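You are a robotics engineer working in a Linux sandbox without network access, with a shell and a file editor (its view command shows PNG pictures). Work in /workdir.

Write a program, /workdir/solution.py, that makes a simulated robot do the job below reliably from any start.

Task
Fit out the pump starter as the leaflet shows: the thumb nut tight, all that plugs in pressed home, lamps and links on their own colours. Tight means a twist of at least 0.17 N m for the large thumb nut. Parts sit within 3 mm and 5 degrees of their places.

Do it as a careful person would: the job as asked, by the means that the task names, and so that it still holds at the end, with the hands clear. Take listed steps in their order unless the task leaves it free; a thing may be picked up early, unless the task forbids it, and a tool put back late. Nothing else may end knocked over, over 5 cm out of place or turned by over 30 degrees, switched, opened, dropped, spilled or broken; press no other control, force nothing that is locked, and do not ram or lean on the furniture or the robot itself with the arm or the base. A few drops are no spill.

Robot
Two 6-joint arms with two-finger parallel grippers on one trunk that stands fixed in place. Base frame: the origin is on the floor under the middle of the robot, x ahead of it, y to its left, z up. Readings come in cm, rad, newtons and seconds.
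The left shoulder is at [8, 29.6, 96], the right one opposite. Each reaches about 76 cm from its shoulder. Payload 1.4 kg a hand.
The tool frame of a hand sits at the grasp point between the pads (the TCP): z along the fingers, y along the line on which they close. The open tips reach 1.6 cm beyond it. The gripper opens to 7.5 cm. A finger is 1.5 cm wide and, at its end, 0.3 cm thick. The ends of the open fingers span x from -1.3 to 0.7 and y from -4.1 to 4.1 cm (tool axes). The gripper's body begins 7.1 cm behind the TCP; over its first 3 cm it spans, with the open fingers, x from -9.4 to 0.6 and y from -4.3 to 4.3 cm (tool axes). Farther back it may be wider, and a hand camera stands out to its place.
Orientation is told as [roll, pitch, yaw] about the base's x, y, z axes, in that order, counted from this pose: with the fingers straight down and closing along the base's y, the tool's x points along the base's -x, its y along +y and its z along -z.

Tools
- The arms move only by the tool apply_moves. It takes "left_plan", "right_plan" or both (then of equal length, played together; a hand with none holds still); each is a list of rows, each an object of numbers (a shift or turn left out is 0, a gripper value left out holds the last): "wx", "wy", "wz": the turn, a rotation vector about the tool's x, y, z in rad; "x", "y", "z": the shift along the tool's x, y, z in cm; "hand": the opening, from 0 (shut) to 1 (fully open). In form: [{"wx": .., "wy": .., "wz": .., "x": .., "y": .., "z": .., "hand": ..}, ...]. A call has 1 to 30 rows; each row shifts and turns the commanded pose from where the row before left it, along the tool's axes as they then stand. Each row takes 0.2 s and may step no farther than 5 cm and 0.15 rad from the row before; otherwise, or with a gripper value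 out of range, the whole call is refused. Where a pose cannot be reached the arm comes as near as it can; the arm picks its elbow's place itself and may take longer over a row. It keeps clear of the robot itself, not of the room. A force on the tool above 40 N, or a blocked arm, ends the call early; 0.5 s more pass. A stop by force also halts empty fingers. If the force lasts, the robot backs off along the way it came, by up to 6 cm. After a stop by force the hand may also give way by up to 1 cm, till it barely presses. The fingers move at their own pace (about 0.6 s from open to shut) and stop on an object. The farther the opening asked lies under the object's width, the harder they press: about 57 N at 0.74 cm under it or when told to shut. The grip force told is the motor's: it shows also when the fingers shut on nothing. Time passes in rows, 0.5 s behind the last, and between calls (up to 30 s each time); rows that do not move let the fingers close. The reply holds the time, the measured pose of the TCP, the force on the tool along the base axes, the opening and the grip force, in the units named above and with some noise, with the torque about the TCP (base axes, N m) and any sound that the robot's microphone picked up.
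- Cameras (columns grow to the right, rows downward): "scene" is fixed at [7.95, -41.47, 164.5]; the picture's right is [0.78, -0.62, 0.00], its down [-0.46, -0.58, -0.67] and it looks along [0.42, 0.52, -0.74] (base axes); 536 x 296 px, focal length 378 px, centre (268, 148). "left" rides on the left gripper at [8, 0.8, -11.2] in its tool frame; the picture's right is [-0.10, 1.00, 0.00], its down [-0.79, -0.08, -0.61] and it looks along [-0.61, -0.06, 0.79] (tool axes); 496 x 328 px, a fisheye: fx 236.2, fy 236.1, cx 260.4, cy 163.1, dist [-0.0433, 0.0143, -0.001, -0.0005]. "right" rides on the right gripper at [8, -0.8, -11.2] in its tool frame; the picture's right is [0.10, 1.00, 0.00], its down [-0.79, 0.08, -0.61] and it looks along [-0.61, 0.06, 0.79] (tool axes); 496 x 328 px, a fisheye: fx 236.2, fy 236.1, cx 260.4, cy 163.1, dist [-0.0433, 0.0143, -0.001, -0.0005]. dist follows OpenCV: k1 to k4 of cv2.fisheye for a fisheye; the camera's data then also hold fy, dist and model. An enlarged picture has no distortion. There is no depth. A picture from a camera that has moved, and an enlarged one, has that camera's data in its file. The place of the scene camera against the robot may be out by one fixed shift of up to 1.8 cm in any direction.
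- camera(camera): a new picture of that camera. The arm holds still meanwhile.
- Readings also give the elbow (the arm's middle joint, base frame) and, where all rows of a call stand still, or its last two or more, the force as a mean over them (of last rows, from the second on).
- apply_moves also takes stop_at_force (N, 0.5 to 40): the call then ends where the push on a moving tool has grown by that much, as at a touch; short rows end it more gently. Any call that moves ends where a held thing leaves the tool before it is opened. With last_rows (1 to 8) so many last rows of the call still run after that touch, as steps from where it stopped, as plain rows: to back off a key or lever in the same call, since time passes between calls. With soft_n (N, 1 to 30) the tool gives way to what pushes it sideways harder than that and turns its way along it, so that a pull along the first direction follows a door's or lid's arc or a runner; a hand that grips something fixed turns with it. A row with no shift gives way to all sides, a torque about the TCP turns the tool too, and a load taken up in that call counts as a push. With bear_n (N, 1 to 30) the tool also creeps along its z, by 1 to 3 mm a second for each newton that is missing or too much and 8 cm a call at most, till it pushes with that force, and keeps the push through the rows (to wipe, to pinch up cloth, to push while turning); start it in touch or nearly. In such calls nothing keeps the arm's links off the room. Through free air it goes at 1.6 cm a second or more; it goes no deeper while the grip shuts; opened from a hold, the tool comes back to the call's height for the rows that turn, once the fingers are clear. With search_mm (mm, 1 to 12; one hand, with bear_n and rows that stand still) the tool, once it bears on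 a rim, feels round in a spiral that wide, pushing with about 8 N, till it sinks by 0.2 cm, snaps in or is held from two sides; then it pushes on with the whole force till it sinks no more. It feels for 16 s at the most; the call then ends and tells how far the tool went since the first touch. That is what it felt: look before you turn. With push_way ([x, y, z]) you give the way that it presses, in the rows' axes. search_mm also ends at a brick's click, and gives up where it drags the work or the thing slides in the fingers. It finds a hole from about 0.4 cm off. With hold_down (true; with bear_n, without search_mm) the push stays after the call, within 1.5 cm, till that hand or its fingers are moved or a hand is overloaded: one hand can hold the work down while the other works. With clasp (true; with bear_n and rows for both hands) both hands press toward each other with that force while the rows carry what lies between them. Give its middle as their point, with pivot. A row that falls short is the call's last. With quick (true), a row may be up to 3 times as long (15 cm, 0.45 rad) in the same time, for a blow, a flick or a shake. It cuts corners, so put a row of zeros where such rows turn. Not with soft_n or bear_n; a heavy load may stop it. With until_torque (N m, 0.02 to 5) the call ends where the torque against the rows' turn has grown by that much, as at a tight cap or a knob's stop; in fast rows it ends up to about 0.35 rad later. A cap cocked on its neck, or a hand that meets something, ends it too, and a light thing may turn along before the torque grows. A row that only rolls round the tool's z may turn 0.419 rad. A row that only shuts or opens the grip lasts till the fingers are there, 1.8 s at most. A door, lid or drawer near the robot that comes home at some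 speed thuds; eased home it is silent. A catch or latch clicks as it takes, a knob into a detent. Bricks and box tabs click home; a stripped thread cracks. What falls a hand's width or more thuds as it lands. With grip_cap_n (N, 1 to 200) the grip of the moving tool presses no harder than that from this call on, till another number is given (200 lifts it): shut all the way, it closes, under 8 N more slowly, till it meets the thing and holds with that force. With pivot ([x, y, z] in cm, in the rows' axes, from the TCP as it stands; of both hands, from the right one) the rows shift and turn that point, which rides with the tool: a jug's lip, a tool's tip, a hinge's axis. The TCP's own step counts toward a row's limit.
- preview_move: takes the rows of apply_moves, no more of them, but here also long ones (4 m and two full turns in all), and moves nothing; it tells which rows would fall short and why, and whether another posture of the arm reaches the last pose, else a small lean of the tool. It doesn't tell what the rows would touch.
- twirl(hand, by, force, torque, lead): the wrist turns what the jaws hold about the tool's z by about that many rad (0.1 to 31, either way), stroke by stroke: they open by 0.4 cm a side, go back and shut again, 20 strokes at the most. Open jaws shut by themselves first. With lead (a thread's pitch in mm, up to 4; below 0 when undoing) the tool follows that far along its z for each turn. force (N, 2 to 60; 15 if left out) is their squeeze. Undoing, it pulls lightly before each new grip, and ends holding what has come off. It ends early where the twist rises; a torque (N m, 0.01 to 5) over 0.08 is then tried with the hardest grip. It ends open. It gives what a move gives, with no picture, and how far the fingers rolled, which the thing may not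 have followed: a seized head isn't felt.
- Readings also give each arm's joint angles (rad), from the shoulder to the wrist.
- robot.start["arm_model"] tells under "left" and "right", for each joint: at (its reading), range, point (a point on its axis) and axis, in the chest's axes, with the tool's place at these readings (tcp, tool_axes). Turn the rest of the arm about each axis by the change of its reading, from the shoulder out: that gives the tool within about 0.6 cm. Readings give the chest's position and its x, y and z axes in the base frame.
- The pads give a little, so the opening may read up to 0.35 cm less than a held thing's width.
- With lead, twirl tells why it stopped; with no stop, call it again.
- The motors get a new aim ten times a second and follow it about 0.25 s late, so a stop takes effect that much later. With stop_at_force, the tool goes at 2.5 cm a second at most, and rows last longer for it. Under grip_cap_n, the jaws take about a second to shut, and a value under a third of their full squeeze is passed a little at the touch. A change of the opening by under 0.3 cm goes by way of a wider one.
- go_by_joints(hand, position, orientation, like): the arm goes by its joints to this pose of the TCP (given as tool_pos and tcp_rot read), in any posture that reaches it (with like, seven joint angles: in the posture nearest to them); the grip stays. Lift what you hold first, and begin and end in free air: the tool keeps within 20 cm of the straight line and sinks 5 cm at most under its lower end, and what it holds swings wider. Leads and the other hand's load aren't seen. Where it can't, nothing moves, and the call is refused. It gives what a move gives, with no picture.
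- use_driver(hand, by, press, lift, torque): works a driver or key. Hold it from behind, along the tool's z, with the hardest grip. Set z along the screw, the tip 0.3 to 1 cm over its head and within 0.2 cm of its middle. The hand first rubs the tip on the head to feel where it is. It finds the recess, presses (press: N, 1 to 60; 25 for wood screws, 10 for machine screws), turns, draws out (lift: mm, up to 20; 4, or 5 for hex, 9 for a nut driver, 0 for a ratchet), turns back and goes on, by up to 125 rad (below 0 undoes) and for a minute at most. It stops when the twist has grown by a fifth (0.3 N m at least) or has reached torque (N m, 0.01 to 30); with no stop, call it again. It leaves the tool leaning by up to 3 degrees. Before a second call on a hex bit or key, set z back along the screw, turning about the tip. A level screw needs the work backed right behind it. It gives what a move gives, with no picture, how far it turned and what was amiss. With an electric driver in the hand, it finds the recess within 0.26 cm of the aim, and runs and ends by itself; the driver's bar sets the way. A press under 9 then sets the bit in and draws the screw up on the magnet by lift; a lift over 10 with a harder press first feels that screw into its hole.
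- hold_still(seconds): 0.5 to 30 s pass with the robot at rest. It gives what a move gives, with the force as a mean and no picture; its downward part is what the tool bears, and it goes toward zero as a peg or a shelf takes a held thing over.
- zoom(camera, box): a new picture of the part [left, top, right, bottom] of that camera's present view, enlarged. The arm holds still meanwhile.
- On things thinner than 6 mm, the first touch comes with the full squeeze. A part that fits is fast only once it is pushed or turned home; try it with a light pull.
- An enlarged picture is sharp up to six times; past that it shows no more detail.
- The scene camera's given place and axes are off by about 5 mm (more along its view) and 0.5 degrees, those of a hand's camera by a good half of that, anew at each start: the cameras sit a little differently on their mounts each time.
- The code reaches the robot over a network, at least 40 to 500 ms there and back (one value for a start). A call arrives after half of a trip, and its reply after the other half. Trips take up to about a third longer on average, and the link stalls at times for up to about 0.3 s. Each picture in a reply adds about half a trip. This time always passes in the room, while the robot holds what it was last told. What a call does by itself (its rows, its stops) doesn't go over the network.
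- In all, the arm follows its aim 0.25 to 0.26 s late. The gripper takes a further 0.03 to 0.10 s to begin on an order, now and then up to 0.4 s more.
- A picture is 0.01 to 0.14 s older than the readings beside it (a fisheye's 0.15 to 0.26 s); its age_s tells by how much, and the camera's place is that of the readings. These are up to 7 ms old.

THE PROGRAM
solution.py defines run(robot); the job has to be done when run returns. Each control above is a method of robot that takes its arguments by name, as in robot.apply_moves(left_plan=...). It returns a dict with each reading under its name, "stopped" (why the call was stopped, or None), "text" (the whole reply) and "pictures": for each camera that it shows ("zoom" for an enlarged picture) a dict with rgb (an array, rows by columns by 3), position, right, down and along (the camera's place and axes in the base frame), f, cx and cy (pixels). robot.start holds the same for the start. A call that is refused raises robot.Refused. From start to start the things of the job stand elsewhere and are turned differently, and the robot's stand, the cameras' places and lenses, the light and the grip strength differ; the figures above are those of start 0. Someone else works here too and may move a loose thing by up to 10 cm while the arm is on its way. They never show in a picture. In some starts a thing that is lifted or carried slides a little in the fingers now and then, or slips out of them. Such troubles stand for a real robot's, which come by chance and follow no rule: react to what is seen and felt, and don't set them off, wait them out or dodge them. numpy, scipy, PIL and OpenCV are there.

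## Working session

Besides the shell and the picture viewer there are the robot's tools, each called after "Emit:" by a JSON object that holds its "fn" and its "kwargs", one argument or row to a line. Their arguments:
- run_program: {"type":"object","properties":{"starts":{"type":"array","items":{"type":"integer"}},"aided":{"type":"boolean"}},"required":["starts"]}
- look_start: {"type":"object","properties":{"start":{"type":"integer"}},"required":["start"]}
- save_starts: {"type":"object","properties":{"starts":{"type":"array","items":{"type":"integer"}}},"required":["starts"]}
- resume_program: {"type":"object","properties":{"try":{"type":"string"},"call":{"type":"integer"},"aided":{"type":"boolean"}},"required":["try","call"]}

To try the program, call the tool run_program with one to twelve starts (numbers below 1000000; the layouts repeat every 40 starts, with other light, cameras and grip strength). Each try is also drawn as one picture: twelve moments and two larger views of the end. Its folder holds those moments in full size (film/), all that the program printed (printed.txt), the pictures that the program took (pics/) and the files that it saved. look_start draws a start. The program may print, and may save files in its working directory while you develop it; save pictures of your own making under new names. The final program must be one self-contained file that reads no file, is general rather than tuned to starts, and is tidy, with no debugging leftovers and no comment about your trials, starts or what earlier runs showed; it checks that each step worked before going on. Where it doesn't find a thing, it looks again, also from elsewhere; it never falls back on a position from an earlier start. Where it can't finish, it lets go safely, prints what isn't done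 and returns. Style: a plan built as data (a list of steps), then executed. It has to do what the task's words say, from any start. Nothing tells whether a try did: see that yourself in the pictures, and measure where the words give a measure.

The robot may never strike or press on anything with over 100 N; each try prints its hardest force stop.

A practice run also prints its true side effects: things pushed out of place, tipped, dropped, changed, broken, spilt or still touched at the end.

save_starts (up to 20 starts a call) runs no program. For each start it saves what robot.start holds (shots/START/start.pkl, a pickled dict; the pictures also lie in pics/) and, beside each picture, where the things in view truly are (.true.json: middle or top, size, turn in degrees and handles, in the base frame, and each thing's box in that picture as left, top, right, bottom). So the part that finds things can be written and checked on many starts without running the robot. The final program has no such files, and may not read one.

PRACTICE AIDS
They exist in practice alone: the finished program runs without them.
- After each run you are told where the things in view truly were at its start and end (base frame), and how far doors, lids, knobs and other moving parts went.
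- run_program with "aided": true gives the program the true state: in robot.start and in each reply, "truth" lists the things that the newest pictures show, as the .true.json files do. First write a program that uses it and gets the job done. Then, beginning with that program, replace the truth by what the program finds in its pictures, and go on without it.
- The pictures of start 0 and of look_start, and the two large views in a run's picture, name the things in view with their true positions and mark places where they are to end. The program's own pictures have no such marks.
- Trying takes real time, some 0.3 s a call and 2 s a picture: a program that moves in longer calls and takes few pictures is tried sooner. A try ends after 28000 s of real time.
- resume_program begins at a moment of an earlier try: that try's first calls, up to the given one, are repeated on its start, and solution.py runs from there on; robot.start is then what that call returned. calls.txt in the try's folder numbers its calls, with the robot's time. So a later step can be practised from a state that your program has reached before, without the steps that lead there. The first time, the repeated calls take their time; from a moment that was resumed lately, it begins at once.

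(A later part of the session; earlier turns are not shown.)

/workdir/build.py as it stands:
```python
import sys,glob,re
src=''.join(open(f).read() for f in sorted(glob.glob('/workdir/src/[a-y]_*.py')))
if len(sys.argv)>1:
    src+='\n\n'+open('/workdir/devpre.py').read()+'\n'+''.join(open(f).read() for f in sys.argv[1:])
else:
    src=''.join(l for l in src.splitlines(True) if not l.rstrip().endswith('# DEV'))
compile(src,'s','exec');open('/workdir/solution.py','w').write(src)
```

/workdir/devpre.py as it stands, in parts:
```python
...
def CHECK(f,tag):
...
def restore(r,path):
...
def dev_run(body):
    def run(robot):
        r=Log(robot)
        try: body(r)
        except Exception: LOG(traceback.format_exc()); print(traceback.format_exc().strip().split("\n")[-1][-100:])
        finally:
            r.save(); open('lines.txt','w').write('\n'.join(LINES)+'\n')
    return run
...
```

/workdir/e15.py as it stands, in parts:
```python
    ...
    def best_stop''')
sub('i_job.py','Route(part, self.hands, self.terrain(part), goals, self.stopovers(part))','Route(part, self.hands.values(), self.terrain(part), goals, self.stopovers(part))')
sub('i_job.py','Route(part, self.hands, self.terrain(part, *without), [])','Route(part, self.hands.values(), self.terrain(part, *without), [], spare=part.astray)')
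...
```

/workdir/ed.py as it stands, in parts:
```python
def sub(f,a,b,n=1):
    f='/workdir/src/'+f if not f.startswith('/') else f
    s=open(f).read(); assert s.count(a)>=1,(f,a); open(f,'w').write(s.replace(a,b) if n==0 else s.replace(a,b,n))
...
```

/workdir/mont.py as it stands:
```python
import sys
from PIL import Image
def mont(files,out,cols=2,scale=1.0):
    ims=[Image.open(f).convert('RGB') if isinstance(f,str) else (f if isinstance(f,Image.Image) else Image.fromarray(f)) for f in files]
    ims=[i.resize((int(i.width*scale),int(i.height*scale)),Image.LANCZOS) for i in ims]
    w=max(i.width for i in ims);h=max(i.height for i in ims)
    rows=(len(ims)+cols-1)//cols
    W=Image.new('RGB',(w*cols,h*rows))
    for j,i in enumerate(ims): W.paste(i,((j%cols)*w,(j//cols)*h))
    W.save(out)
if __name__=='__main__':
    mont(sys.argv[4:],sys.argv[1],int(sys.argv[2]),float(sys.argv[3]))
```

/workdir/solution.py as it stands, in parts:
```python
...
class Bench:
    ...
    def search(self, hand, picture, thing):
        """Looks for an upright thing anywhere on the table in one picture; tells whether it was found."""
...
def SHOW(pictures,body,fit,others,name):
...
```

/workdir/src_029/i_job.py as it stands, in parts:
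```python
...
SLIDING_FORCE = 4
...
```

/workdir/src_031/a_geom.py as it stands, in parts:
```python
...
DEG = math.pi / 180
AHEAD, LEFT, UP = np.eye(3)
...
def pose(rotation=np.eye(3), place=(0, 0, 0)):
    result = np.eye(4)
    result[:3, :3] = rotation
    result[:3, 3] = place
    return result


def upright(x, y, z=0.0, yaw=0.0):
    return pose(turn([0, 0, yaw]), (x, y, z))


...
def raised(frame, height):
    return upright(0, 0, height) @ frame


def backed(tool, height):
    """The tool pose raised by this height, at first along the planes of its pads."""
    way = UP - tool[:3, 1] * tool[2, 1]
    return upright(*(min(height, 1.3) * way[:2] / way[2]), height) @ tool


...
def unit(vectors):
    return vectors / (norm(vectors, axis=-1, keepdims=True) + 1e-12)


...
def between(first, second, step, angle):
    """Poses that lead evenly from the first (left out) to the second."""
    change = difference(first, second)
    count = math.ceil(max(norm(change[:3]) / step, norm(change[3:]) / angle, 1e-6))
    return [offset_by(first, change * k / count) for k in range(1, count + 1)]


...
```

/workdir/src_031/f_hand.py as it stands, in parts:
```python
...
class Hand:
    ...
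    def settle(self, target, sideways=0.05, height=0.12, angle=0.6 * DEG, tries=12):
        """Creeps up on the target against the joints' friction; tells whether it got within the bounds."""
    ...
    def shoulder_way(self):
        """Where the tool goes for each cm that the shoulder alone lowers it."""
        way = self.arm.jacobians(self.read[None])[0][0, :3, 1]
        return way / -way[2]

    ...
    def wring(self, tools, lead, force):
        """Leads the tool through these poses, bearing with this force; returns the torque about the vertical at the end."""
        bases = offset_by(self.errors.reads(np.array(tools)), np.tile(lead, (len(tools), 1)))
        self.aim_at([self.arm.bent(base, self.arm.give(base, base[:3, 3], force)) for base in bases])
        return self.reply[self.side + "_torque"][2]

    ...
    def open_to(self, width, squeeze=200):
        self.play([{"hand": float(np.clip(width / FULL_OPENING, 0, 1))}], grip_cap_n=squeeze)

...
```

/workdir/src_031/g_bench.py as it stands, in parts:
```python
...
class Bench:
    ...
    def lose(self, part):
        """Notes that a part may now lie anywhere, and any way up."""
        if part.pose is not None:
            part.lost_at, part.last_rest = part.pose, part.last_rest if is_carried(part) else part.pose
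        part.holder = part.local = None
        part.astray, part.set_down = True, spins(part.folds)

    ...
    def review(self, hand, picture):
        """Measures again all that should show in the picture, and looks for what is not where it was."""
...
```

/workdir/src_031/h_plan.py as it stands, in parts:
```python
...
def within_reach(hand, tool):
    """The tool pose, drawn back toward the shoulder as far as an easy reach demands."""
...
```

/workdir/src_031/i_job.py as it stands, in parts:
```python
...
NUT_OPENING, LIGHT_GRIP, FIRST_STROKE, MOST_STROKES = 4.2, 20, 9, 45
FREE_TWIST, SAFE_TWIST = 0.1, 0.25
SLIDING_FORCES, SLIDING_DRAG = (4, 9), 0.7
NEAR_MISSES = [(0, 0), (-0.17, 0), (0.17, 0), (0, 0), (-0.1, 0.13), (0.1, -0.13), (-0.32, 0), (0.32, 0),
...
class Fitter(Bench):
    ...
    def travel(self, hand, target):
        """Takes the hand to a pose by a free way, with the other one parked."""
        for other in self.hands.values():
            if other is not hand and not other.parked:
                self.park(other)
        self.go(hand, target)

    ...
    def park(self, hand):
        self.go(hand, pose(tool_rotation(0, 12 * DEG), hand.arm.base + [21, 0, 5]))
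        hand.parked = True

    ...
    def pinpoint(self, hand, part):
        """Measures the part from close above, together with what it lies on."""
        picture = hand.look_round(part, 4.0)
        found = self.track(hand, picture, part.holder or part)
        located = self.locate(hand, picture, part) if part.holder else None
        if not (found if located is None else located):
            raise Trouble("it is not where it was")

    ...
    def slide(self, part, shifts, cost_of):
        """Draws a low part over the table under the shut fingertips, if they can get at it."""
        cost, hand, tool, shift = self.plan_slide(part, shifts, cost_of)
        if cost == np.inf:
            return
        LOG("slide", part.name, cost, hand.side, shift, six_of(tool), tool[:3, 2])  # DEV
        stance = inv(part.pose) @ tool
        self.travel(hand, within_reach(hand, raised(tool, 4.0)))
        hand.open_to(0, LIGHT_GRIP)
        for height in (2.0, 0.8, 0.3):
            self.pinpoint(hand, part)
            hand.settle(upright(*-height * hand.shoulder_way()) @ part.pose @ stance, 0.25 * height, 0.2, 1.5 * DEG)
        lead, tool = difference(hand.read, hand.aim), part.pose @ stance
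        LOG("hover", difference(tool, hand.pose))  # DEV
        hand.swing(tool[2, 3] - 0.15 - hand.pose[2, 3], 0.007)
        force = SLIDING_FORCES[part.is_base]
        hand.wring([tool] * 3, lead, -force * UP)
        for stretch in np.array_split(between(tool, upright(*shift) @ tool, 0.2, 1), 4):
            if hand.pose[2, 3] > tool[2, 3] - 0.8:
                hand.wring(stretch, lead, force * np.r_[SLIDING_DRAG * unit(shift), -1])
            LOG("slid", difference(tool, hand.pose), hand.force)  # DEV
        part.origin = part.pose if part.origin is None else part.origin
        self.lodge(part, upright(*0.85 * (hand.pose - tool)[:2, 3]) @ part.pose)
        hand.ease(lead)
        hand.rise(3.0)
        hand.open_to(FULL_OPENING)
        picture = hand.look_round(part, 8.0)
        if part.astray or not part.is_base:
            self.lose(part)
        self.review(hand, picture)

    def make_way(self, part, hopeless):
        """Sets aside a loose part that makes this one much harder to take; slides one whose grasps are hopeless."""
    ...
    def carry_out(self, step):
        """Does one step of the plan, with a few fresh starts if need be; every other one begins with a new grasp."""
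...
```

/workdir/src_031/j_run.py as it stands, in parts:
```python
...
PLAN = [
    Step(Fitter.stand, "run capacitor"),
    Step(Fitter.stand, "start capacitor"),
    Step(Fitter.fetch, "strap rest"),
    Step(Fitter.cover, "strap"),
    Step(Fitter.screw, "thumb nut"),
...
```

View /workdir/v/a.png

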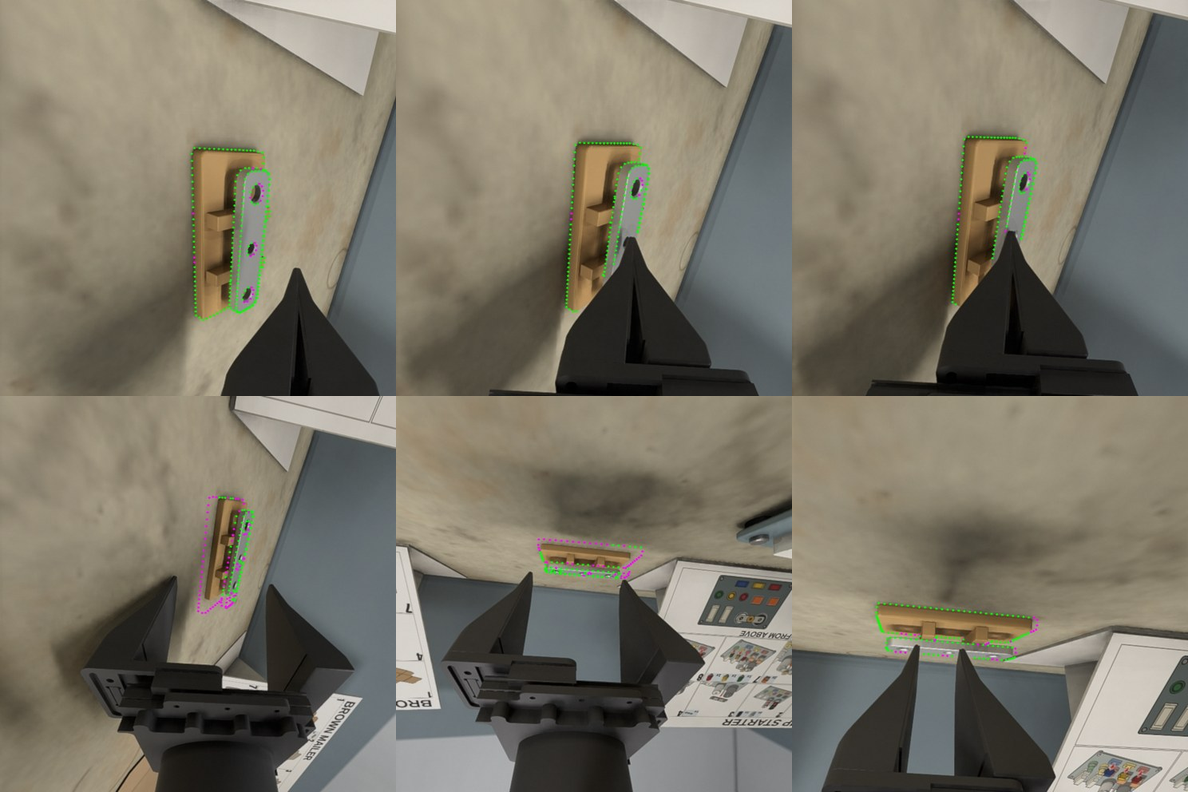

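```bash
cd /workdir && cat > e16.py <<'EOF'
from ed import *
sub('i_job.py','SLIDING_FORCES, SLIDING_DRAG = (4, 9), 0.7','SLIDING_FORCES, SLIDING_DRAG = (4, 5), 0.5')
sub('i_job.py','''        self.travel(hand, within_reach(hand, raised(tool, 4.0)))
        hand.open_to(0, LIGHT_GRIP)
        for height in (2.0, 0.8, 0.3):
            self.pinpoint(hand, part)
            hand.settle(upright(*-height * hand.shoulder_way()) @ part.pose @ stance, 0.25 * height, 0.2, 1.5 * DEG)
''','''        self.travel(hand, within_reach(hand, raised(backed(tool, 2.5), 2.5)))
        hand.open_to(0, LIGHT_GRIP)
        for back, leeway in ((2.5, 0.5), (0.8, 0.2), (0.0, 0.08)):
            self.pinpoint(hand, part)
            hover = upright(*-0.3 * hand.shoulder_way()) @ backed(part.pose @ stance, back)
            hand.settle(hover, leeway, 0.2, 1.5 * DEG)
''')
sub('i_job.py','''        if part.astray or not part.is_base:
            self.lose(part)
        self.review(hand, picture)
''','''        if part.astray or not part.is_base:
            self.lose(part)
        part.local = None
        self.review(hand, picture)
''')
EOF
python e16.py && cat > x4.py <<'EOF'
def body(r):
    f=restore(r,'/workdir/runs/031_start237/state_0276.pkl')
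    for s in PLAN[2:4]+PLAN[5:6]:
        f.carry_out(s); CHECK(f,'done')
    for h in f.hands.values(): f.park(h)
run=dev_run(body)
EOF
python build.py x4.py; grep -n "def backed" -A4 src/a_geom.py
```

```text
57:def backed(tool, height):
58-    """The tool pose raised by this height, at first along the planes of its pads."""
59-    way = UP - tool[:3, 1] * tool[2, 1]
60-    return upright(*(min(height, 1.3) * way[:2] / way[2]), height) @ tool
61-
```

Emit:
{"fn": "resume_program", "kwargs": {
  "try": "031_start237",
  "call": 276
}}

```text
start 237: the program ran to its end; ended at 771 s after 221 calls; force stops 0; side effects: none; picture: runs/032_start237/film.png
truly, at the start (base frame, cm): start capacitor middle [65.0, 33.7, 77.6], turned -88.0 degrees; run capacitor middle [66.1, 25.7, 77.6], turned -98.0 degrees; capacitor strap middle [78.5, -12.7, 76.0], turned -83.0 degrees; fuse carrier middle [56.6, 35.5, 76.5], turned -90.0 degrees; plug-in relay middle [48.8, 35.5, 76.7], turned -90.0 degrees; fuse carrier middle [56.6, 29.9, 76.5], turned -90.0 degrees; plug-in relay middle [48.8, 29.9, 76.7], turned -90.0 degrees; red pilot lamp middle [51.6, -17.7, 76.3], turned -95.0 degrees; red link plug middle [45.2, -21.8, 76.2], turned -95.0 degrees; yellow pilot lamp middle [51.2, -22.1, 76.3], turned -95.0 degrees; yellow link plug middle [46.0, -12.6, 76.2], turned -95.0 degrees; green pilot lamp middle [51.9, -13.3, 76.3], turned -95.0 degrees; blue link plug middle [45.6, -17.2, 76.2], turned -95.0 degrees; large thumb nut middle [46.6, -6.4, 74.7], turned -122.0 degrees; fuse block middle [53.0, 32.7, 74.7], turned -90.0 degrees; lamp block middle [48.6, -17.5, 74.7], turned -95.0 degrees
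truly, at the end (base frame, cm): start capacitor middle [65.1, 15.8, 78.8], turned -173.0 degrees; run capacitor middle [65.1, 9.4, 78.8], turned -125.0 degrees; capacitor strap middle [65.1, 12.6, 82.1], turned -90.0 degrees; fuse carrier middle [56.6, 35.5, 76.5], turned -90.0 degrees; plug-in relay middle [48.8, 35.5, 76.7], turned -90.0 degrees; fuse carrier middle [56.6, 29.9, 76.5], turned -90.0 degrees; plug-in relay middle [48.8, 29.9, 76.7], turned -90.0 degrees; red pilot lamp middle [51.6, -17.7, 76.3], turned -95.0 degrees; red link plug middle [45.2, -21.8, 76.2], turned -95.0 degrees; yellow pilot lamp middle [51.2, -22.1, 76.3], turned -95.0 degrees; yellow link plug middle [46.0, -12.6, 76.2], turned -95.0 degrees; green pilot lamp middle [51.9, -13.3, 76.3], turned -95.0 degrees; blue link plug middle [45.6, -17.2, 76.2], turned -95.0 degrees; large thumb nut middle [46.6, -6.4, 74.7], turned -122.0 degrees; brown mailer left front ear middle [41.8, -39.5, 74.1], turned to -0.0 degrees (shut 90.0, open 0.0); brown mailer left inner wall middle [50.5, -31.6, 74.1], turned to 0.0 degrees (shut 90.0, open 0.0)
truly, parts that move: brown mailer left front ear turns from 90 (shut) to 0 (open) degrees: -0 at the start, -0 to -0 on the way, -0 at the end; brown mailer left inner wall turns from 90 (shut) to 0 (open) degrees: 0 at the start, 0 to 0 on the way, 0 at the end
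```

```bash
cd /workdir && W=170 ./L 32 237 'slide|slid|hover|TROUBLE|done|STOPPED|make way|taking|search|placing|settled' | head -40
```

```text
[276] slide strap rest 79.768 right [-4.83 -1.294] [77.012 -12.289 75.784 1.461 1.87 .973] [.795 .198 -.574]
[300] hover [.198 .043 .461 .002 -.005 .001]
[306] STOPPED stopped in row 7 (right hand): the arm was blocked (hand on something outside); the commanded pose is now the measured one
[307] STOPPED stopped in row 12 (right hand): the arm was blocked (hand on something outside); the commanded pose is now the measured one
[307] slid [-.839 -.189 1.011 .006 -.05 .006] [4.86 1.34 6.24]
[308] STOPPED stopped in row 9 (right hand): the arm was blocked (hand on something outside); the commanded pose is now the measured one
[308] slid [-2.554 -.533 .448 .005 -.02 .01] [-2.2 -1. -.1]
[309] STOPPED stopped in row 8 (right hand): the arm was blocked (hand on something outside); the commanded pose is now the measured one
[309] slid [-3.775 -1.116 -.363 .001 -.006 .002] [-.9 1. .]
[310] STOPPED stopped in row 8 (right hand): the arm was blocked (hand on something outside); the commanded pose is now the measured one
[310] slid [-4.7 -1.35 -.423 -.001 -.018 -.] [-.9 -.8 .2]
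[315] search right strap rest [(1.05, .69, 93, [77.0, -12.8, 74.0]), (1.04, .7, 94, [77.0, -12.8, 74.0]), (.74, .72, 98, [76.1, -10.8, 74.0]), (.73, .69, 94, [76.0, -11.4
[315] taking strap rest 14.479 right 54 1.0 [73.435 -12.182 76.422 -.434 2.235 .202]
[319] taking strap rest 14.848 right 54 1.0 [73.388 -11.768 76.422 -.437 2.235 .204]
[331] settled [-.035 -.003 -.064 -.002 .001 .004]
[339] placing True 8.597 54
[363] CHECK done 363
[363] taking strap 8.011 left 9 1.0 [42.26 3.212 76.946 -1.669 2.299 -.51]
[368] taking strap 8.467 left 9 1.0 [42.584 3.27 76.946 -1.765 2.21 -.49]
[389] settled [.199 -.12 .123 -.005 -.01 .001]
[398] placing True 2.551 9
[433] CHECK done 433
[433] taking strap rest 7.503 right 33 1.0 [39.699 2.637 76.422 .27 2.256 -.126]
[438] taking strap rest 7.332 right 33 1.0 [39.4 2.703 76.422 .353 2.247 -.164]
[457] settled [-.07 -.111 -.092 -.007 . -.]
[463] placing True 6.96 33
[495] CHECK done 495
```

```bash
cd /workdir && cat > e17.py <<'EOF'
from ed import *
sub('i_job.py','SLIDING_FORCES, SLIDING_DRAG = (4, 5), 0.5','SLIDING_FORCE, SLIDING_DRAG = 4, 0.5')
sub('i_job.py','''        force = SLIDING_FORCES[part.is_base]
        hand.wring([tool] * 3, lead, -force * UP)
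        for stretch in np.array_split(between(tool, upright(*shift) @ tool, 0.2, 1), 4):
            if hand.pose[2, 3] > tool[2, 3] - 0.8:
                hand.wring(stretch, lead, force * np.r_[SLIDING_DRAG * unit(shift), -1])
''','''        for count, step in enumerate([tool] * 3 + between(tool, upright(*shift) @ tool, 0.5, 1), 1):
            press, drag = np.clip([count / 3, count / 3 - 1], 0, 1)
            if hand.pose[2, 3] > tool[2, 3] - 0.8:
                hand.wring([step], lead, SLIDING_FORCE * np.r_[drag * SLIDING_DRAG * unit(shift), -press])
''')
EOF
python e17.py && cat > x4.py <<'EOF'
def body(r):
    f=restore(r,'/workdir/runs/031_start237/state_0276.pkl')
    f.make_way(f.things['strap rest'],9); CHECK(f,'done')
    for h in f.hands.values(): f.park(h)
run=dev_run(body)
EOF
python build.py x4.py; W=170 ./L 31 229 'slide|slid|hover|TROUBLE|done|STOPPED|identified' | head -60
```

```text
[88] identified run capacitor .929 [45.7 7.8 73.6] [. . 1.]
[138] CHECK done 138
[191] CHECK done 191
[240] identified strap rest 1.057 [42.5 8.2 73.6] [. . 1.]
[240] CHECK done 240
[317] CHECK done 317
[317] slide thumb nut 70.627 right [-1.294 -4.83] [68.699 -3.624 75.977 1.338 2. 1.041] [.757 .313 -.574]
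[331] hover [.125 .033 .483 .003 -.005 .]
[336] slid [.363 -2.043 -.338 -.004 -.019 -.034] [4.6 2.4 2.2]
[337] slid [-.277 -3.83 -1.648 -.02 .001 -.047] [5.3 2.8 1.1]
[337] slid [-.277 -3.83 -1.648 -.02 .001 -.047] [5.3 2.8 1.1]
[337] slid [-.277 -3.83 -1.648 -.02 .001 -.047] [5.3 2.8 1.1]
[343] identified thumb nut .878 [68.6 -3.2 74.] [.87 -.02 .5]
[343] slide thumb nut 70.936 right [-. -5.] [68.27 -3.085 76.679 1.33 2.008 1.045] [.754 .319 -.574]
[354] hover [-2.508 -.615 .215 -.002 .004 .005]
[356] slid [-2.693 -.879 -1.007 -.012 .02 -.001] [-2.35 -.55 3.81]
[356] slid [-2.693 -.879 -1.007 -.012 .02 -.001] [-2.35 -.55 3.81]
[356] slid [-2.693 -.879 -1.007 -.012 .02 -.001] [-2.35 -.55 3.81]
[356] slid [-2.693 -.879 -1.007 -.012 .02 -.001] [-2.35 -.55 3.81]
[362] identified thumb nut .949 [69.6 -3.1 73.8] [-.01 . 1.]
[362] slide thumb nut 71.753 right [-1.294 -4.83] [68.707 -2.967 76.205 1.33 2.008 1.045] [.754 .319 -.574]
[384] hover [-.029 .045 -.04 .001 .006 .001]
[390] slid [-.734 -3.338 -1.606 -.043 .06 -.038] [2.2 .5 2.5]
[390] slid [-.734 -3.338 -1.606 -.043 .06 -.038] [2.2 .5 2.5]
[390] slid [-.734 -3.338 -1.606 -.043 .06 -.038] [2.2 .5 2.5]
[390] slid [-.734 -3.338 -1.606 -.043 .06 -.038] [2.2 .5 2.5]
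[396] identified thumb nut .976 [69.3 -4. 74.9] [-.37 -.93 -.01]
[396] TROUBLE thumb nut no grasp leads to its place
[398] slide thumb nut 70.275 right [-2.5 -4.33] [68.542 -4.916 77.191 -2.108 .94 -.439] [.57 .512 -.643]
[415] hover [.072 .011 .222 .002 -.001 .001]
[419] slid [-.016 -2.293 -.358 -.01 -.002 -.034] [2.7 .4 4.1]
[420] slid [-1.595 -3.843 -2.584 -.04 .047 -.044] [4.5 1.8 1.]
[420] slid [-1.595 -3.843 -2.584 -.04 .047 -.044] [4.5 1.8 1.]
[420] slid [-1.595 -3.843 -2.584 -.04 .047 -.044] [4.5 1.8 1.]
[426] identified thumb nut .993 [68.8 -6.4 75.] [. . -1.]
[431] identified thumb nut .948 [68.7 -6.4 75.] [. . -1.]
[491] identified thumb nut .953 [39.2 .3 74.7] [.79 -.62 .]
[497] identified thumb nut .883 [39.1 .1 74.7] [.78 -.63 .]
[556] identified thumb nut .886 [41.5 20.6 74.7] [.12 -.99 .]
[561] identified thumb nut .888 [41.3 20.6 74.9] [.1 -.99 .01]
[851] CHECK done 851
[903] identified strap rest .961 [66.4 -11.8 73.6] [. . 1.]
[903] CHECK done 903
[944] STOPPED stopped in row 4 (left hand): the arm was blocked; the commanded pose is now the measured one
[945] STOPPED stopped in row 14 (left hand): the arm was blocked; the commanded pose is now the measured one
[946] STOPPED stopped in row 17 (left hand): the arm was blocked; the commanded pose is now the measured one
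[958] CHECK done 958
[1018] STOPPED stopped in row 4 (left hand): the arm was blocked; the commanded pose is now the measured one
[1019] STOPPED stopped in row 13 (left hand): the arm was blocked; the commanded pose is now the measured one
[1020] STOPPED stopped in row 16 (left hand): the arm was blocked; the commanded pose is now the measured one
[1031] CHECK done 1031
[1077] STOPPED stopped in row 3 (left hand): the arm was blocked; the commanded pose is now the measured one
[1089] CHECK done 1089
[1143] CHECK done 1143
[1200] CHECK done 1200
[1266] CHECK done 1266
[1324] CHECK done 1324
[1376] CHECK done 1376
[1437] CHECK done 1437
[1486] CHECK done 1486
```

Emit:
{"fn": "resume_program", "kwargs": {
  "try": "031_start237",
  "call": 276
}}

```text
start 237: the program ran to its end; ended at 514 s after 53 calls; force stops 0; side effects: none; picture: runs/033_start237/film.png
truly, at the start (base frame, cm): start capacitor middle [65.0, 33.7, 77.6], turned -88.0 degrees; run capacitor middle [66.1, 25.7, 77.6], turned -98.0 degrees; capacitor strap middle [78.5, -12.7, 76.0], turned -83.0 degrees; fuse carrier middle [56.6, 35.5, 76.5], turned -90.0 degrees; plug-in relay middle [48.8, 35.5, 76.7], turned -90.0 degrees; fuse carrier middle [56.6, 29.9, 76.5], turned -90.0 degrees; plug-in relay middle [48.8, 29.9, 76.7], turned -90.0 degrees; red pilot lamp middle [51.6, -17.7, 76.3], turned -95.0 degrees; red link plug middle [45.2, -21.8, 76.2], turned -95.0 degrees; yellow pilot lamp middle [51.2, -22.1, 76.3], turned -95.0 degrees; yellow link plug middle [46.0, -12.6, 76.2], turned -95.0 degrees; green pilot lamp middle [51.9, -13.3, 76.3], turned -95.0 degrees; blue link plug middle [45.6, -17.2, 76.2], turned -95.0 degrees; large thumb nut middle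 [46.6, -6.4, 74.7], turned -122.0 degrees; fuse block middle [53.0, 32.7, 74.7], turned -90.0 degrees; lamp block middle [48.6, -17.5, 74.7], turned -95.0 degrees
truly, at the end (base frame, cm): start capacitor middle [65.1, 15.8, 78.8], turned -173.0 degrees; run capacitor middle [65.1, 9.4, 78.8], turned -125.0 degrees; capacitor strap middle [74.4, -13.7, 76.0], turned -69.0 degrees; fuse carrier middle [56.6, 35.5, 76.5], turned -90.0 degrees; plug-in relay middle [48.8, 35.5, 76.7], turned -90.0 degrees; fuse carrier middle [56.6, 29.9, 76.5], turned -90.0 degrees; plug-in relay middle [48.8, 29.9, 76.7], turned -90.0 degrees; red pilot lamp middle [51.6, -17.7, 76.3], turned -95.0 degrees; red link plug middle [45.2, -21.8, 76.2], turned -95.0 degrees; yellow pilot lamp middle [51.2, -22.1, 76.3], turned -95.0 degrees; yellow link plug middle [46.0, -12.6, 76.2], turned -95.0 degrees; green pilot lamp middle [51.9, -13.3, 76.3], turned -95.0 degrees; blue link plug middle [45.6, -17.2, 76.2], turned -95.0 degrees; large thumb nut middle [46.6, -6.4, 74.7], turned -122.0 degrees; brown mailer left front ear middle [41.8, -39.5, 74.1], turned to -0.0 degrees (shut 90.0, open 0.0); brown mailer left inner wall middle [50.5, -31.6, 74.1], turned to 0.0 degrees (shut 90.0, open 0.0)
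truly, parts that move: brown mailer left front ear turns from 90 (shut) to 0 (open) degrees: -0 at the start, -0 to -0 on the way, -0 at the end; brown mailer left inner wall turns from 90 (shut) to 0 (open) degrees: 0 at the start, 0 to 0 on the way, 0 at the end
```

```bash
cd /workdir && W=170 ./L 33 237 'slide|slid|hover|TROUBLE|done|STOPPED|make way|taking|search|placing|settled' | head -40; python mont.py v/a.png 3 0.8 $(ls runs/031_start229/fit_03[1-9]*thumb* runs/031_start229/fit_034*astray* 2>/dev/null | head -6)
```

```text
[276] slide strap rest 79.768 right [-4.83 -1.294] [77.012 -12.289 75.784 1.461 1.87 .973] [.795 .198 -.574]
[301] hover [.157 -.014 .447 . -.005 -.002]
[309] slid [.315 .041 .323 .002 -.017 .001] [1.5 .33 2.28]
[310] slid [.313 .04 .233 . -.016 .001] [2.86 .56 4.02]
[311] slid [.282 .01 .154 . -.015 .001] [4.41 .83 4.5]
[312] slid [-.133 -.091 .161 -.002 -.013 .001] [6.51 1.22 3.29]
[313] slid [-.57 -.184 .098 -.006 -.008 .001] [6.41 1.13 3.68]
[314] slid [-1.081 -.306 .094 -.004 -.009 .001] [6.3 1.32 3.93]
[315] slid [-1.471 -.376 .109 -.003 -.012 .001] [5.93 1.5 4.14]
[316] slid [-1.894 -.467 .104 -.003 -.01 .001] [5.4 1.3 3.9]
[317] slid [-2.312 -.586 .139 -.002 -.013 .003] [7.3 2.1 3.9]
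[318] slid [-2.786 -.649 .105 -.003 -.01 .003] [5.5 2.1 4.2]
[319] STOPPED stopped in row 1 (right hand): the arm was blocked (hand on something outside); the commanded pose is now the measured one
[319] slid [-2.905 -.519 .841 .007 -.036 .006] [-1.4 -.2 1.2]
[320] STOPPED stopped in row 3 (right hand): the arm was blocked (hand on something outside); the commanded pose is now the measured one
[320] slid [-3.3 -.595 1.002 .013 -.055 .01] [-1.1 -.3 .2]
[321] STOPPED stopped in row 3 (right hand): the arm was blocked (hand on something outside); the commanded pose is now the measured one
[321] slid [-3.76 -.717 .92 .008 -.043 .011] [-.9 .8 -.3]
[322] STOPPED stopped in row 3 (right hand): the arm was blocked (hand on something outside); the commanded pose is now the measured one
[322] slid [-4.459 -.931 .361 .017 -.024 .016] [-2.1 -.1 .6]
[327] search right strap rest [(1.05, .77, 112, [75.4, -13.3, 74.0]), (1.03, .74, 109, [75.4, -13.3, 74.0]), (.71, .74, 109, [74.6, -11.3, 74.0]), (.7, .75, 110, [74.4, -
[327] CHECK done 327
```

View /workdir/v/a.png

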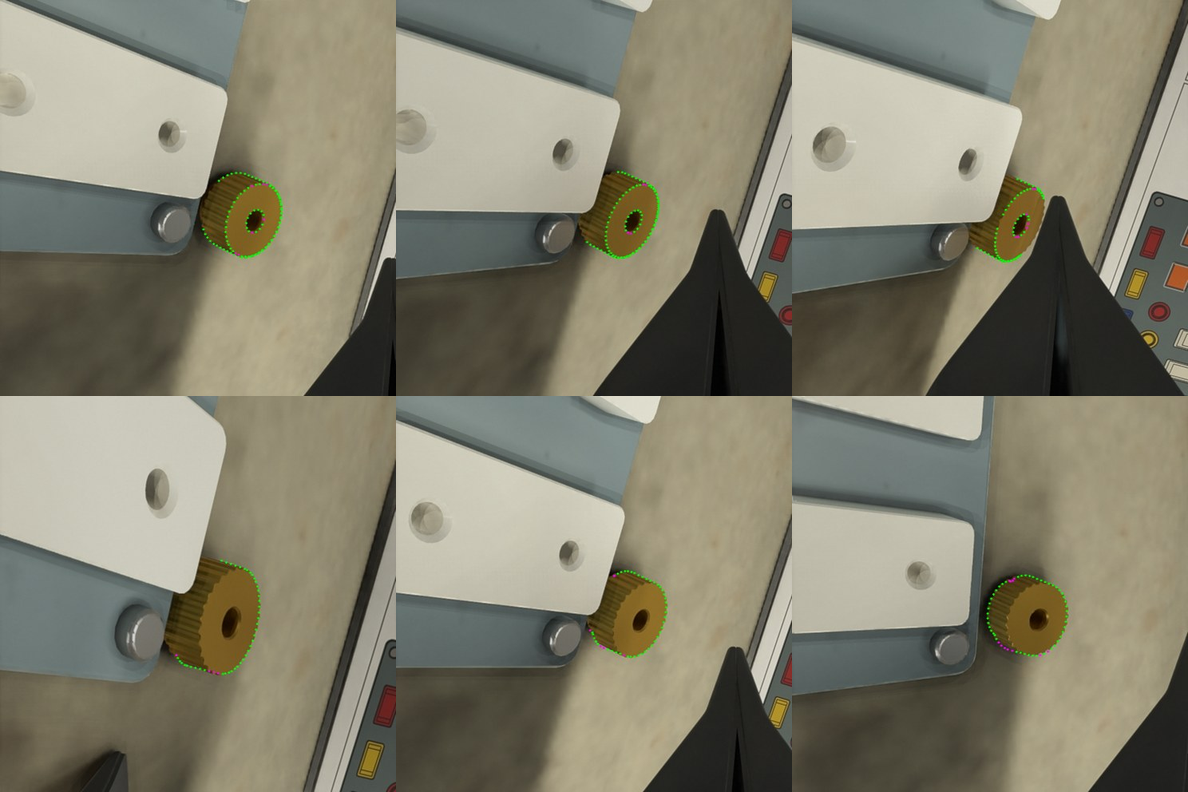

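```bash
cd /workdir && cat > x4.py <<'EOF'
def body(r):
    f=restore(r,'/workdir/runs/031_start229/state_0317.pkl')
    f.make_way(f.things['thumb nut'],np.inf); CHECK(f,'done')
    for h in f.hands.values(): f.park(h)
run=dev_run(body)
EOF
python build.py x4.py
```

```text
(no output)
```

Emit:
{"fn": "resume_program", "kwargs": {
  "try": "031_start229",
  "call": 317
}}

```text
start 229: the program ran to its end; ended at 576 s after 106 calls; force stops 0; side effects: none; picture: runs/034_start229/film.png
truly, at the start (base frame, cm): start capacitor middle [72.1, 28.7, 77.6], turned -96.0 degrees; run capacitor middle [65.8, 26.7, 77.6], turned -71.0 degrees; capacitor strap middle [67.1, -10.9, 76.0], turned -93.0 degrees; fuse carrier middle [54.8, 33.1, 76.5], turned -73.0 degrees; plug-in relay middle [47.4, 30.8, 76.7], turned -73.0 degrees; fuse carrier middle [56.5, 27.7, 76.5], turned -73.0 degrees; plug-in relay middle [49.0, 25.4, 76.7], turned -73.0 degrees; red pilot lamp middle [48.3, -9.8, 76.3], turned -65.0 degrees; red link plug middle [44.9, -16.6, 76.2], turned -65.0 degrees; yellow pilot lamp middle [50.2, -13.8, 76.3], turned -65.0 degrees; yellow link plug middle [40.9, -8.3, 76.2], turned -65.0 degrees; green pilot lamp middle [46.4, -5.9, 76.3], turned -65.0 degrees; blue link plug middle [42.9, -12.4, 76.2], turned -65.0 degrees; large thumb nut middle [70.3, -2.5, 74.7], turned -91.0 degrees; brown mailer left front ear middle [41.8, -39.5, 74.1], turned to -0.0 degrees (shut 90.0, open 0.0); brown mailer front wall middle [41.7, -51.0, 74.1], turned to 0.0 degrees (shut 90.0, open 0.0)
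truly, at the end (base frame, cm): start capacitor middle [65.2, 15.8, 78.8], turned -134.0 degrees; run capacitor middle [65.1, 9.4, 78.8], turned -49.0 degrees; capacitor strap middle [65.1, 12.6, 82.1], turned -90.0 degrees; fuse carrier middle [54.8, 33.1, 76.5], turned -73.0 degrees; plug-in relay middle [47.4, 30.8, 76.7], turned -73.0 degrees; fuse carrier middle [56.5, 27.7, 76.5], turned -73.0 degrees; plug-in relay middle [49.0, 25.4, 76.7], turned -73.0 degrees; red pilot lamp middle [48.3, -9.8, 76.3], turned -65.0 degrees; red link plug middle [44.9, -16.6, 76.2], turned -65.0 degrees; yellow pilot lamp middle [50.2, -13.8, 76.3], turned -65.0 degrees; yellow link plug middle [40.9, -8.3, 76.2], turned -65.0 degrees; green pilot lamp middle [46.4, -5.9, 76.3], turned -65.0 degrees; blue link plug middle [42.9, -12.4, 76.2], turned -65.0 degrees; large thumb nut middle [69.5, -4.8, 74.7], turned 65.0 degrees; brown mailer left front ear middle [41.8, -39.5, 74.1], turned to -0.0 degrees (shut 90.0, open 0.0); brown mailer left inner wall middle [50.5, -31.6, 74.1], turned to 0.0 degrees (shut 90.0, open 0.0)
truly, parts that move: brown mailer left front ear turns from 90 (shut) to 0 (open) degrees: -0 at the start, -0 to -0 on the way, -0 at the end; brown mailer front wall turns from 90 (shut) to 0 (open) degrees: 0 at the start, 0 to 0 on the way, 0 at the end; brown mailer left inner wall turns from 90 (shut) to 0 (open) degrees: 0 at the start, 0 to 0 on the way, 0 at the end
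```

```bash
cd /workdir && W=170 ./L 34 229 'slide|slid|hover|TROUBLE|done|STOPPED|make way|taking|search|placing|settled|identified' | uniq | head -60
```

```text
[317] slide thumb nut 70.627 right [-1.294 -4.83] [68.699 -3.624 75.977 1.338 2. 1.041] [.757 .313 -.574]
[335] hover [.107 .078 .323 . -. .004]
[340] slid [.161 .014 -.088 .001 -.003 .003] [.4 -.2 1.5]
[341] slid [.181 -.198 -.197 .002 -.005 -.002] [-1.4 .1 2.5]
[342] slid [.086 -.074 -.287 .001 -.001 -.] [-3.6 -1.5 4.4]
[343] slid [.067 -.435 -.224 .006 -.015 -.002] [5.7 2.5 3.]
[344] slid [-.008 -1.173 -.3 .005 -.014 -.01] [4.9 2.8 3.7]
[345] slid [-.03 -1.442 -.279 .005 -.016 -.009] [7.9 3.4 1.9]
[346] slid [.123 -2.478 -.286 .004 -.013 -.021] [4.8 1.1 3.1]
[347] slid [-.588 -3.482 -1.601 -.018 .025 -.034] [.7 .7 4.1]
[353] identified thumb nut .96 [69.5 -3.2 73.6] [. . 1.]
[353] slide thumb nut 71.781 right [-1.294 -4.83] [68.602 -3.155 75.977 1.332 2.006 1.044] [.755 .318 -.574]
[370] hover [.096 -.045 .288 -.001 . -.005]
[374] slid [.136 .023 -.123 -.001 -.006 -.002] [-2.6 -.8 1.6]
[375] slid [.086 .044 -.212 -.001 -.006 -.002] [2.5 .2 3.9]
[376] slid [.053 -.005 -.302 -.004 -.005 -.002] [-3.8 -1.3 5.]
[377] slid [.157 -.329 -.282 -.001 -.011 -.002] [3.4 1.2 4.6]
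[378] slid [-.01 -.674 -.279 .004 -.016 -.002] [7.1 4. 1.9]
[379] slid [-.072 -1.572 -.286 .002 -.015 -.009] [2.6 .6 4.]
[380] slid [-.152 -1.769 -.245 .002 -.017 -.009] [6.5 2.5 2.6]
[381] slid [-.196 -2.938 -.461 -.005 -.007 -.02] [1.7 -.4 2.8]
[382] slid [-.835 -3.473 -1.558 -.026 .025 -.026] [2.6 1.8 1.9]
[388] identified thumb nut 1.028 [69.3 -3.8 74.7] [-.42 -.91 .]
[388] slide thumb nut 69.67 right [-2.5 -4.33] [68.187 -4.415 76.908 1.344 1.995 1.038] [.759 .308 -.574]
[403] hover [.029 .053 .147 -.001 .002 .002]
[407] slid [.12 .118 -.154 -. -.003 .001] [-4.2 -1.7 2.5]
[408] slid [.096 .018 -.233 . -.001 -.001] [-.5 -.4 3.2]
[409] slid [.075 .009 -.313 -.001 -. -.001] [-1.5 -.2 4.5]
[410] slid [.093 -.193 -.282 .003 -.015 -.003] [6.6 2. 2.4]
[411] slid [-.044 -.538 -.271 .006 -.02 -.001] [5.6 3. 2.2]
[412] slid [-.184 -1.394 -.197 .007 -.017 -.01] [.7 1.2 4.7]
[413] slid [-.305 -1.839 -.236 .006 -.016 -.013] [3.4 1. 5.9]
[414] slid [-.466 -2.713 -.303 .004 -.011 -.02] [3.5 -.2 3.5]
[415] slid [-1.788 -3.652 -2.468 -.028 .055 -.026] [3.2 1.3 3.2]
[421] identified thumb nut .972 [68.5 -5.8 75.] [. -. -1.]
[421] CHECK done 421
```

```bash
cd /workdir && python build.py && cat > lint.py <<'EOF'
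import ast,re,collections
src=open('solution.py').read(); t=ast.parse(src)
words=collections.Counter(re.findall(r'[A-Za-z_]\w*',re.sub(r'""".*?"""','',src,flags=re.S)))
defs=set()
for n in ast.walk(t):
    if isinstance(n,(ast.FunctionDef,ast.ClassDef)): defs.add(n.name)
    if isinstance(n,ast.Name) and isinstance(n.ctx,ast.Store): defs.add(n.id)
    if isinstance(n,ast.Attribute) and isinstance(n.ctx,ast.Store): defs.add(n.attr)
    if isinstance(n,(ast.Import,ast.ImportFrom)): defs|={(a.asname or a.name).split('.')[0] for a in n.names}
print('used once:',sorted(d for d in defs if words[d]<2))
for f in ast.walk(t):
    if isinstance(f,ast.FunctionDef):
        loads={n.id for n in ast.walk(f) if isinstance(n,ast.Name) and isinstance(n.ctx,ast.Load)}
        st={n.id for n in ast.walk(f) if isinstance(n,ast.Name) and isinstance(n.ctx,ast.Store)}|{a.arg for a in f.args.args}
        un=[x for x in st-loads if x not in('_','self')]
        if un: print('unused in',f.name,un)
L=src.split('\n'); print(len(L),'lines; >120:',sum(len(l)>120 for l in L),'max',max(map(len,L)))
for i,l in enumerate(L,1):
    if len(l)>120: print(i,len(l),l.strip()[:60])
print([l for l in L if re.search(r'LOG|SHOW|CHECK|DEV|truth|open\(|pickle|traceback',l)])
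EOF
python lint.py
```

```text
used once: []
2480 lines; >120: 16 max 126
815 122 apron = sample(floor, pixels_of(picture, cam_room @ frames, 
941 121 kernel = features @ features.T + np.kron(self.likeness(self.
1081 124 """Leads the tool through these poses, bearing with this for
1276 126 fit = self.fit(hand, picture, thing, thing.local, [shift, sh
1354 124 inside = min(solid.gap(carry(inv(thing.pose), middle)) for t
1386 123 close = [frame for frame in self.likely_poses(hand, picture,
1400 123 """Looks for a part in any posture, with a close-up of each 
1476 122 probes = np.r_[np.c_[fingers, np.ones(len(fingers)), np.sign
1488 122 return (np.float32(frames).reshape(-1, 5) @ np.float32(probe
1512 123 points = probe_places(tools[first:first + 500], np.broadcast
1549 122 row[chunk] = (np.min([solid.gap(points) for solid in part.bo
1598 123 cost = 6 * np.exp(-np.maximum(reach, 0) / 1.3) + 5 * np.maxi
1694 123 costs = np.max([stance_costs(hand, beside, upright(*share * 
1909 125 """Fits a part that lies about where it did; returns the fit
2199 123 slides.append(slide._replace(cost=slide.cost + 0.7 * crowded
2409 122 """After a mishap: frees and lifts the hand at work, which m
[]
```

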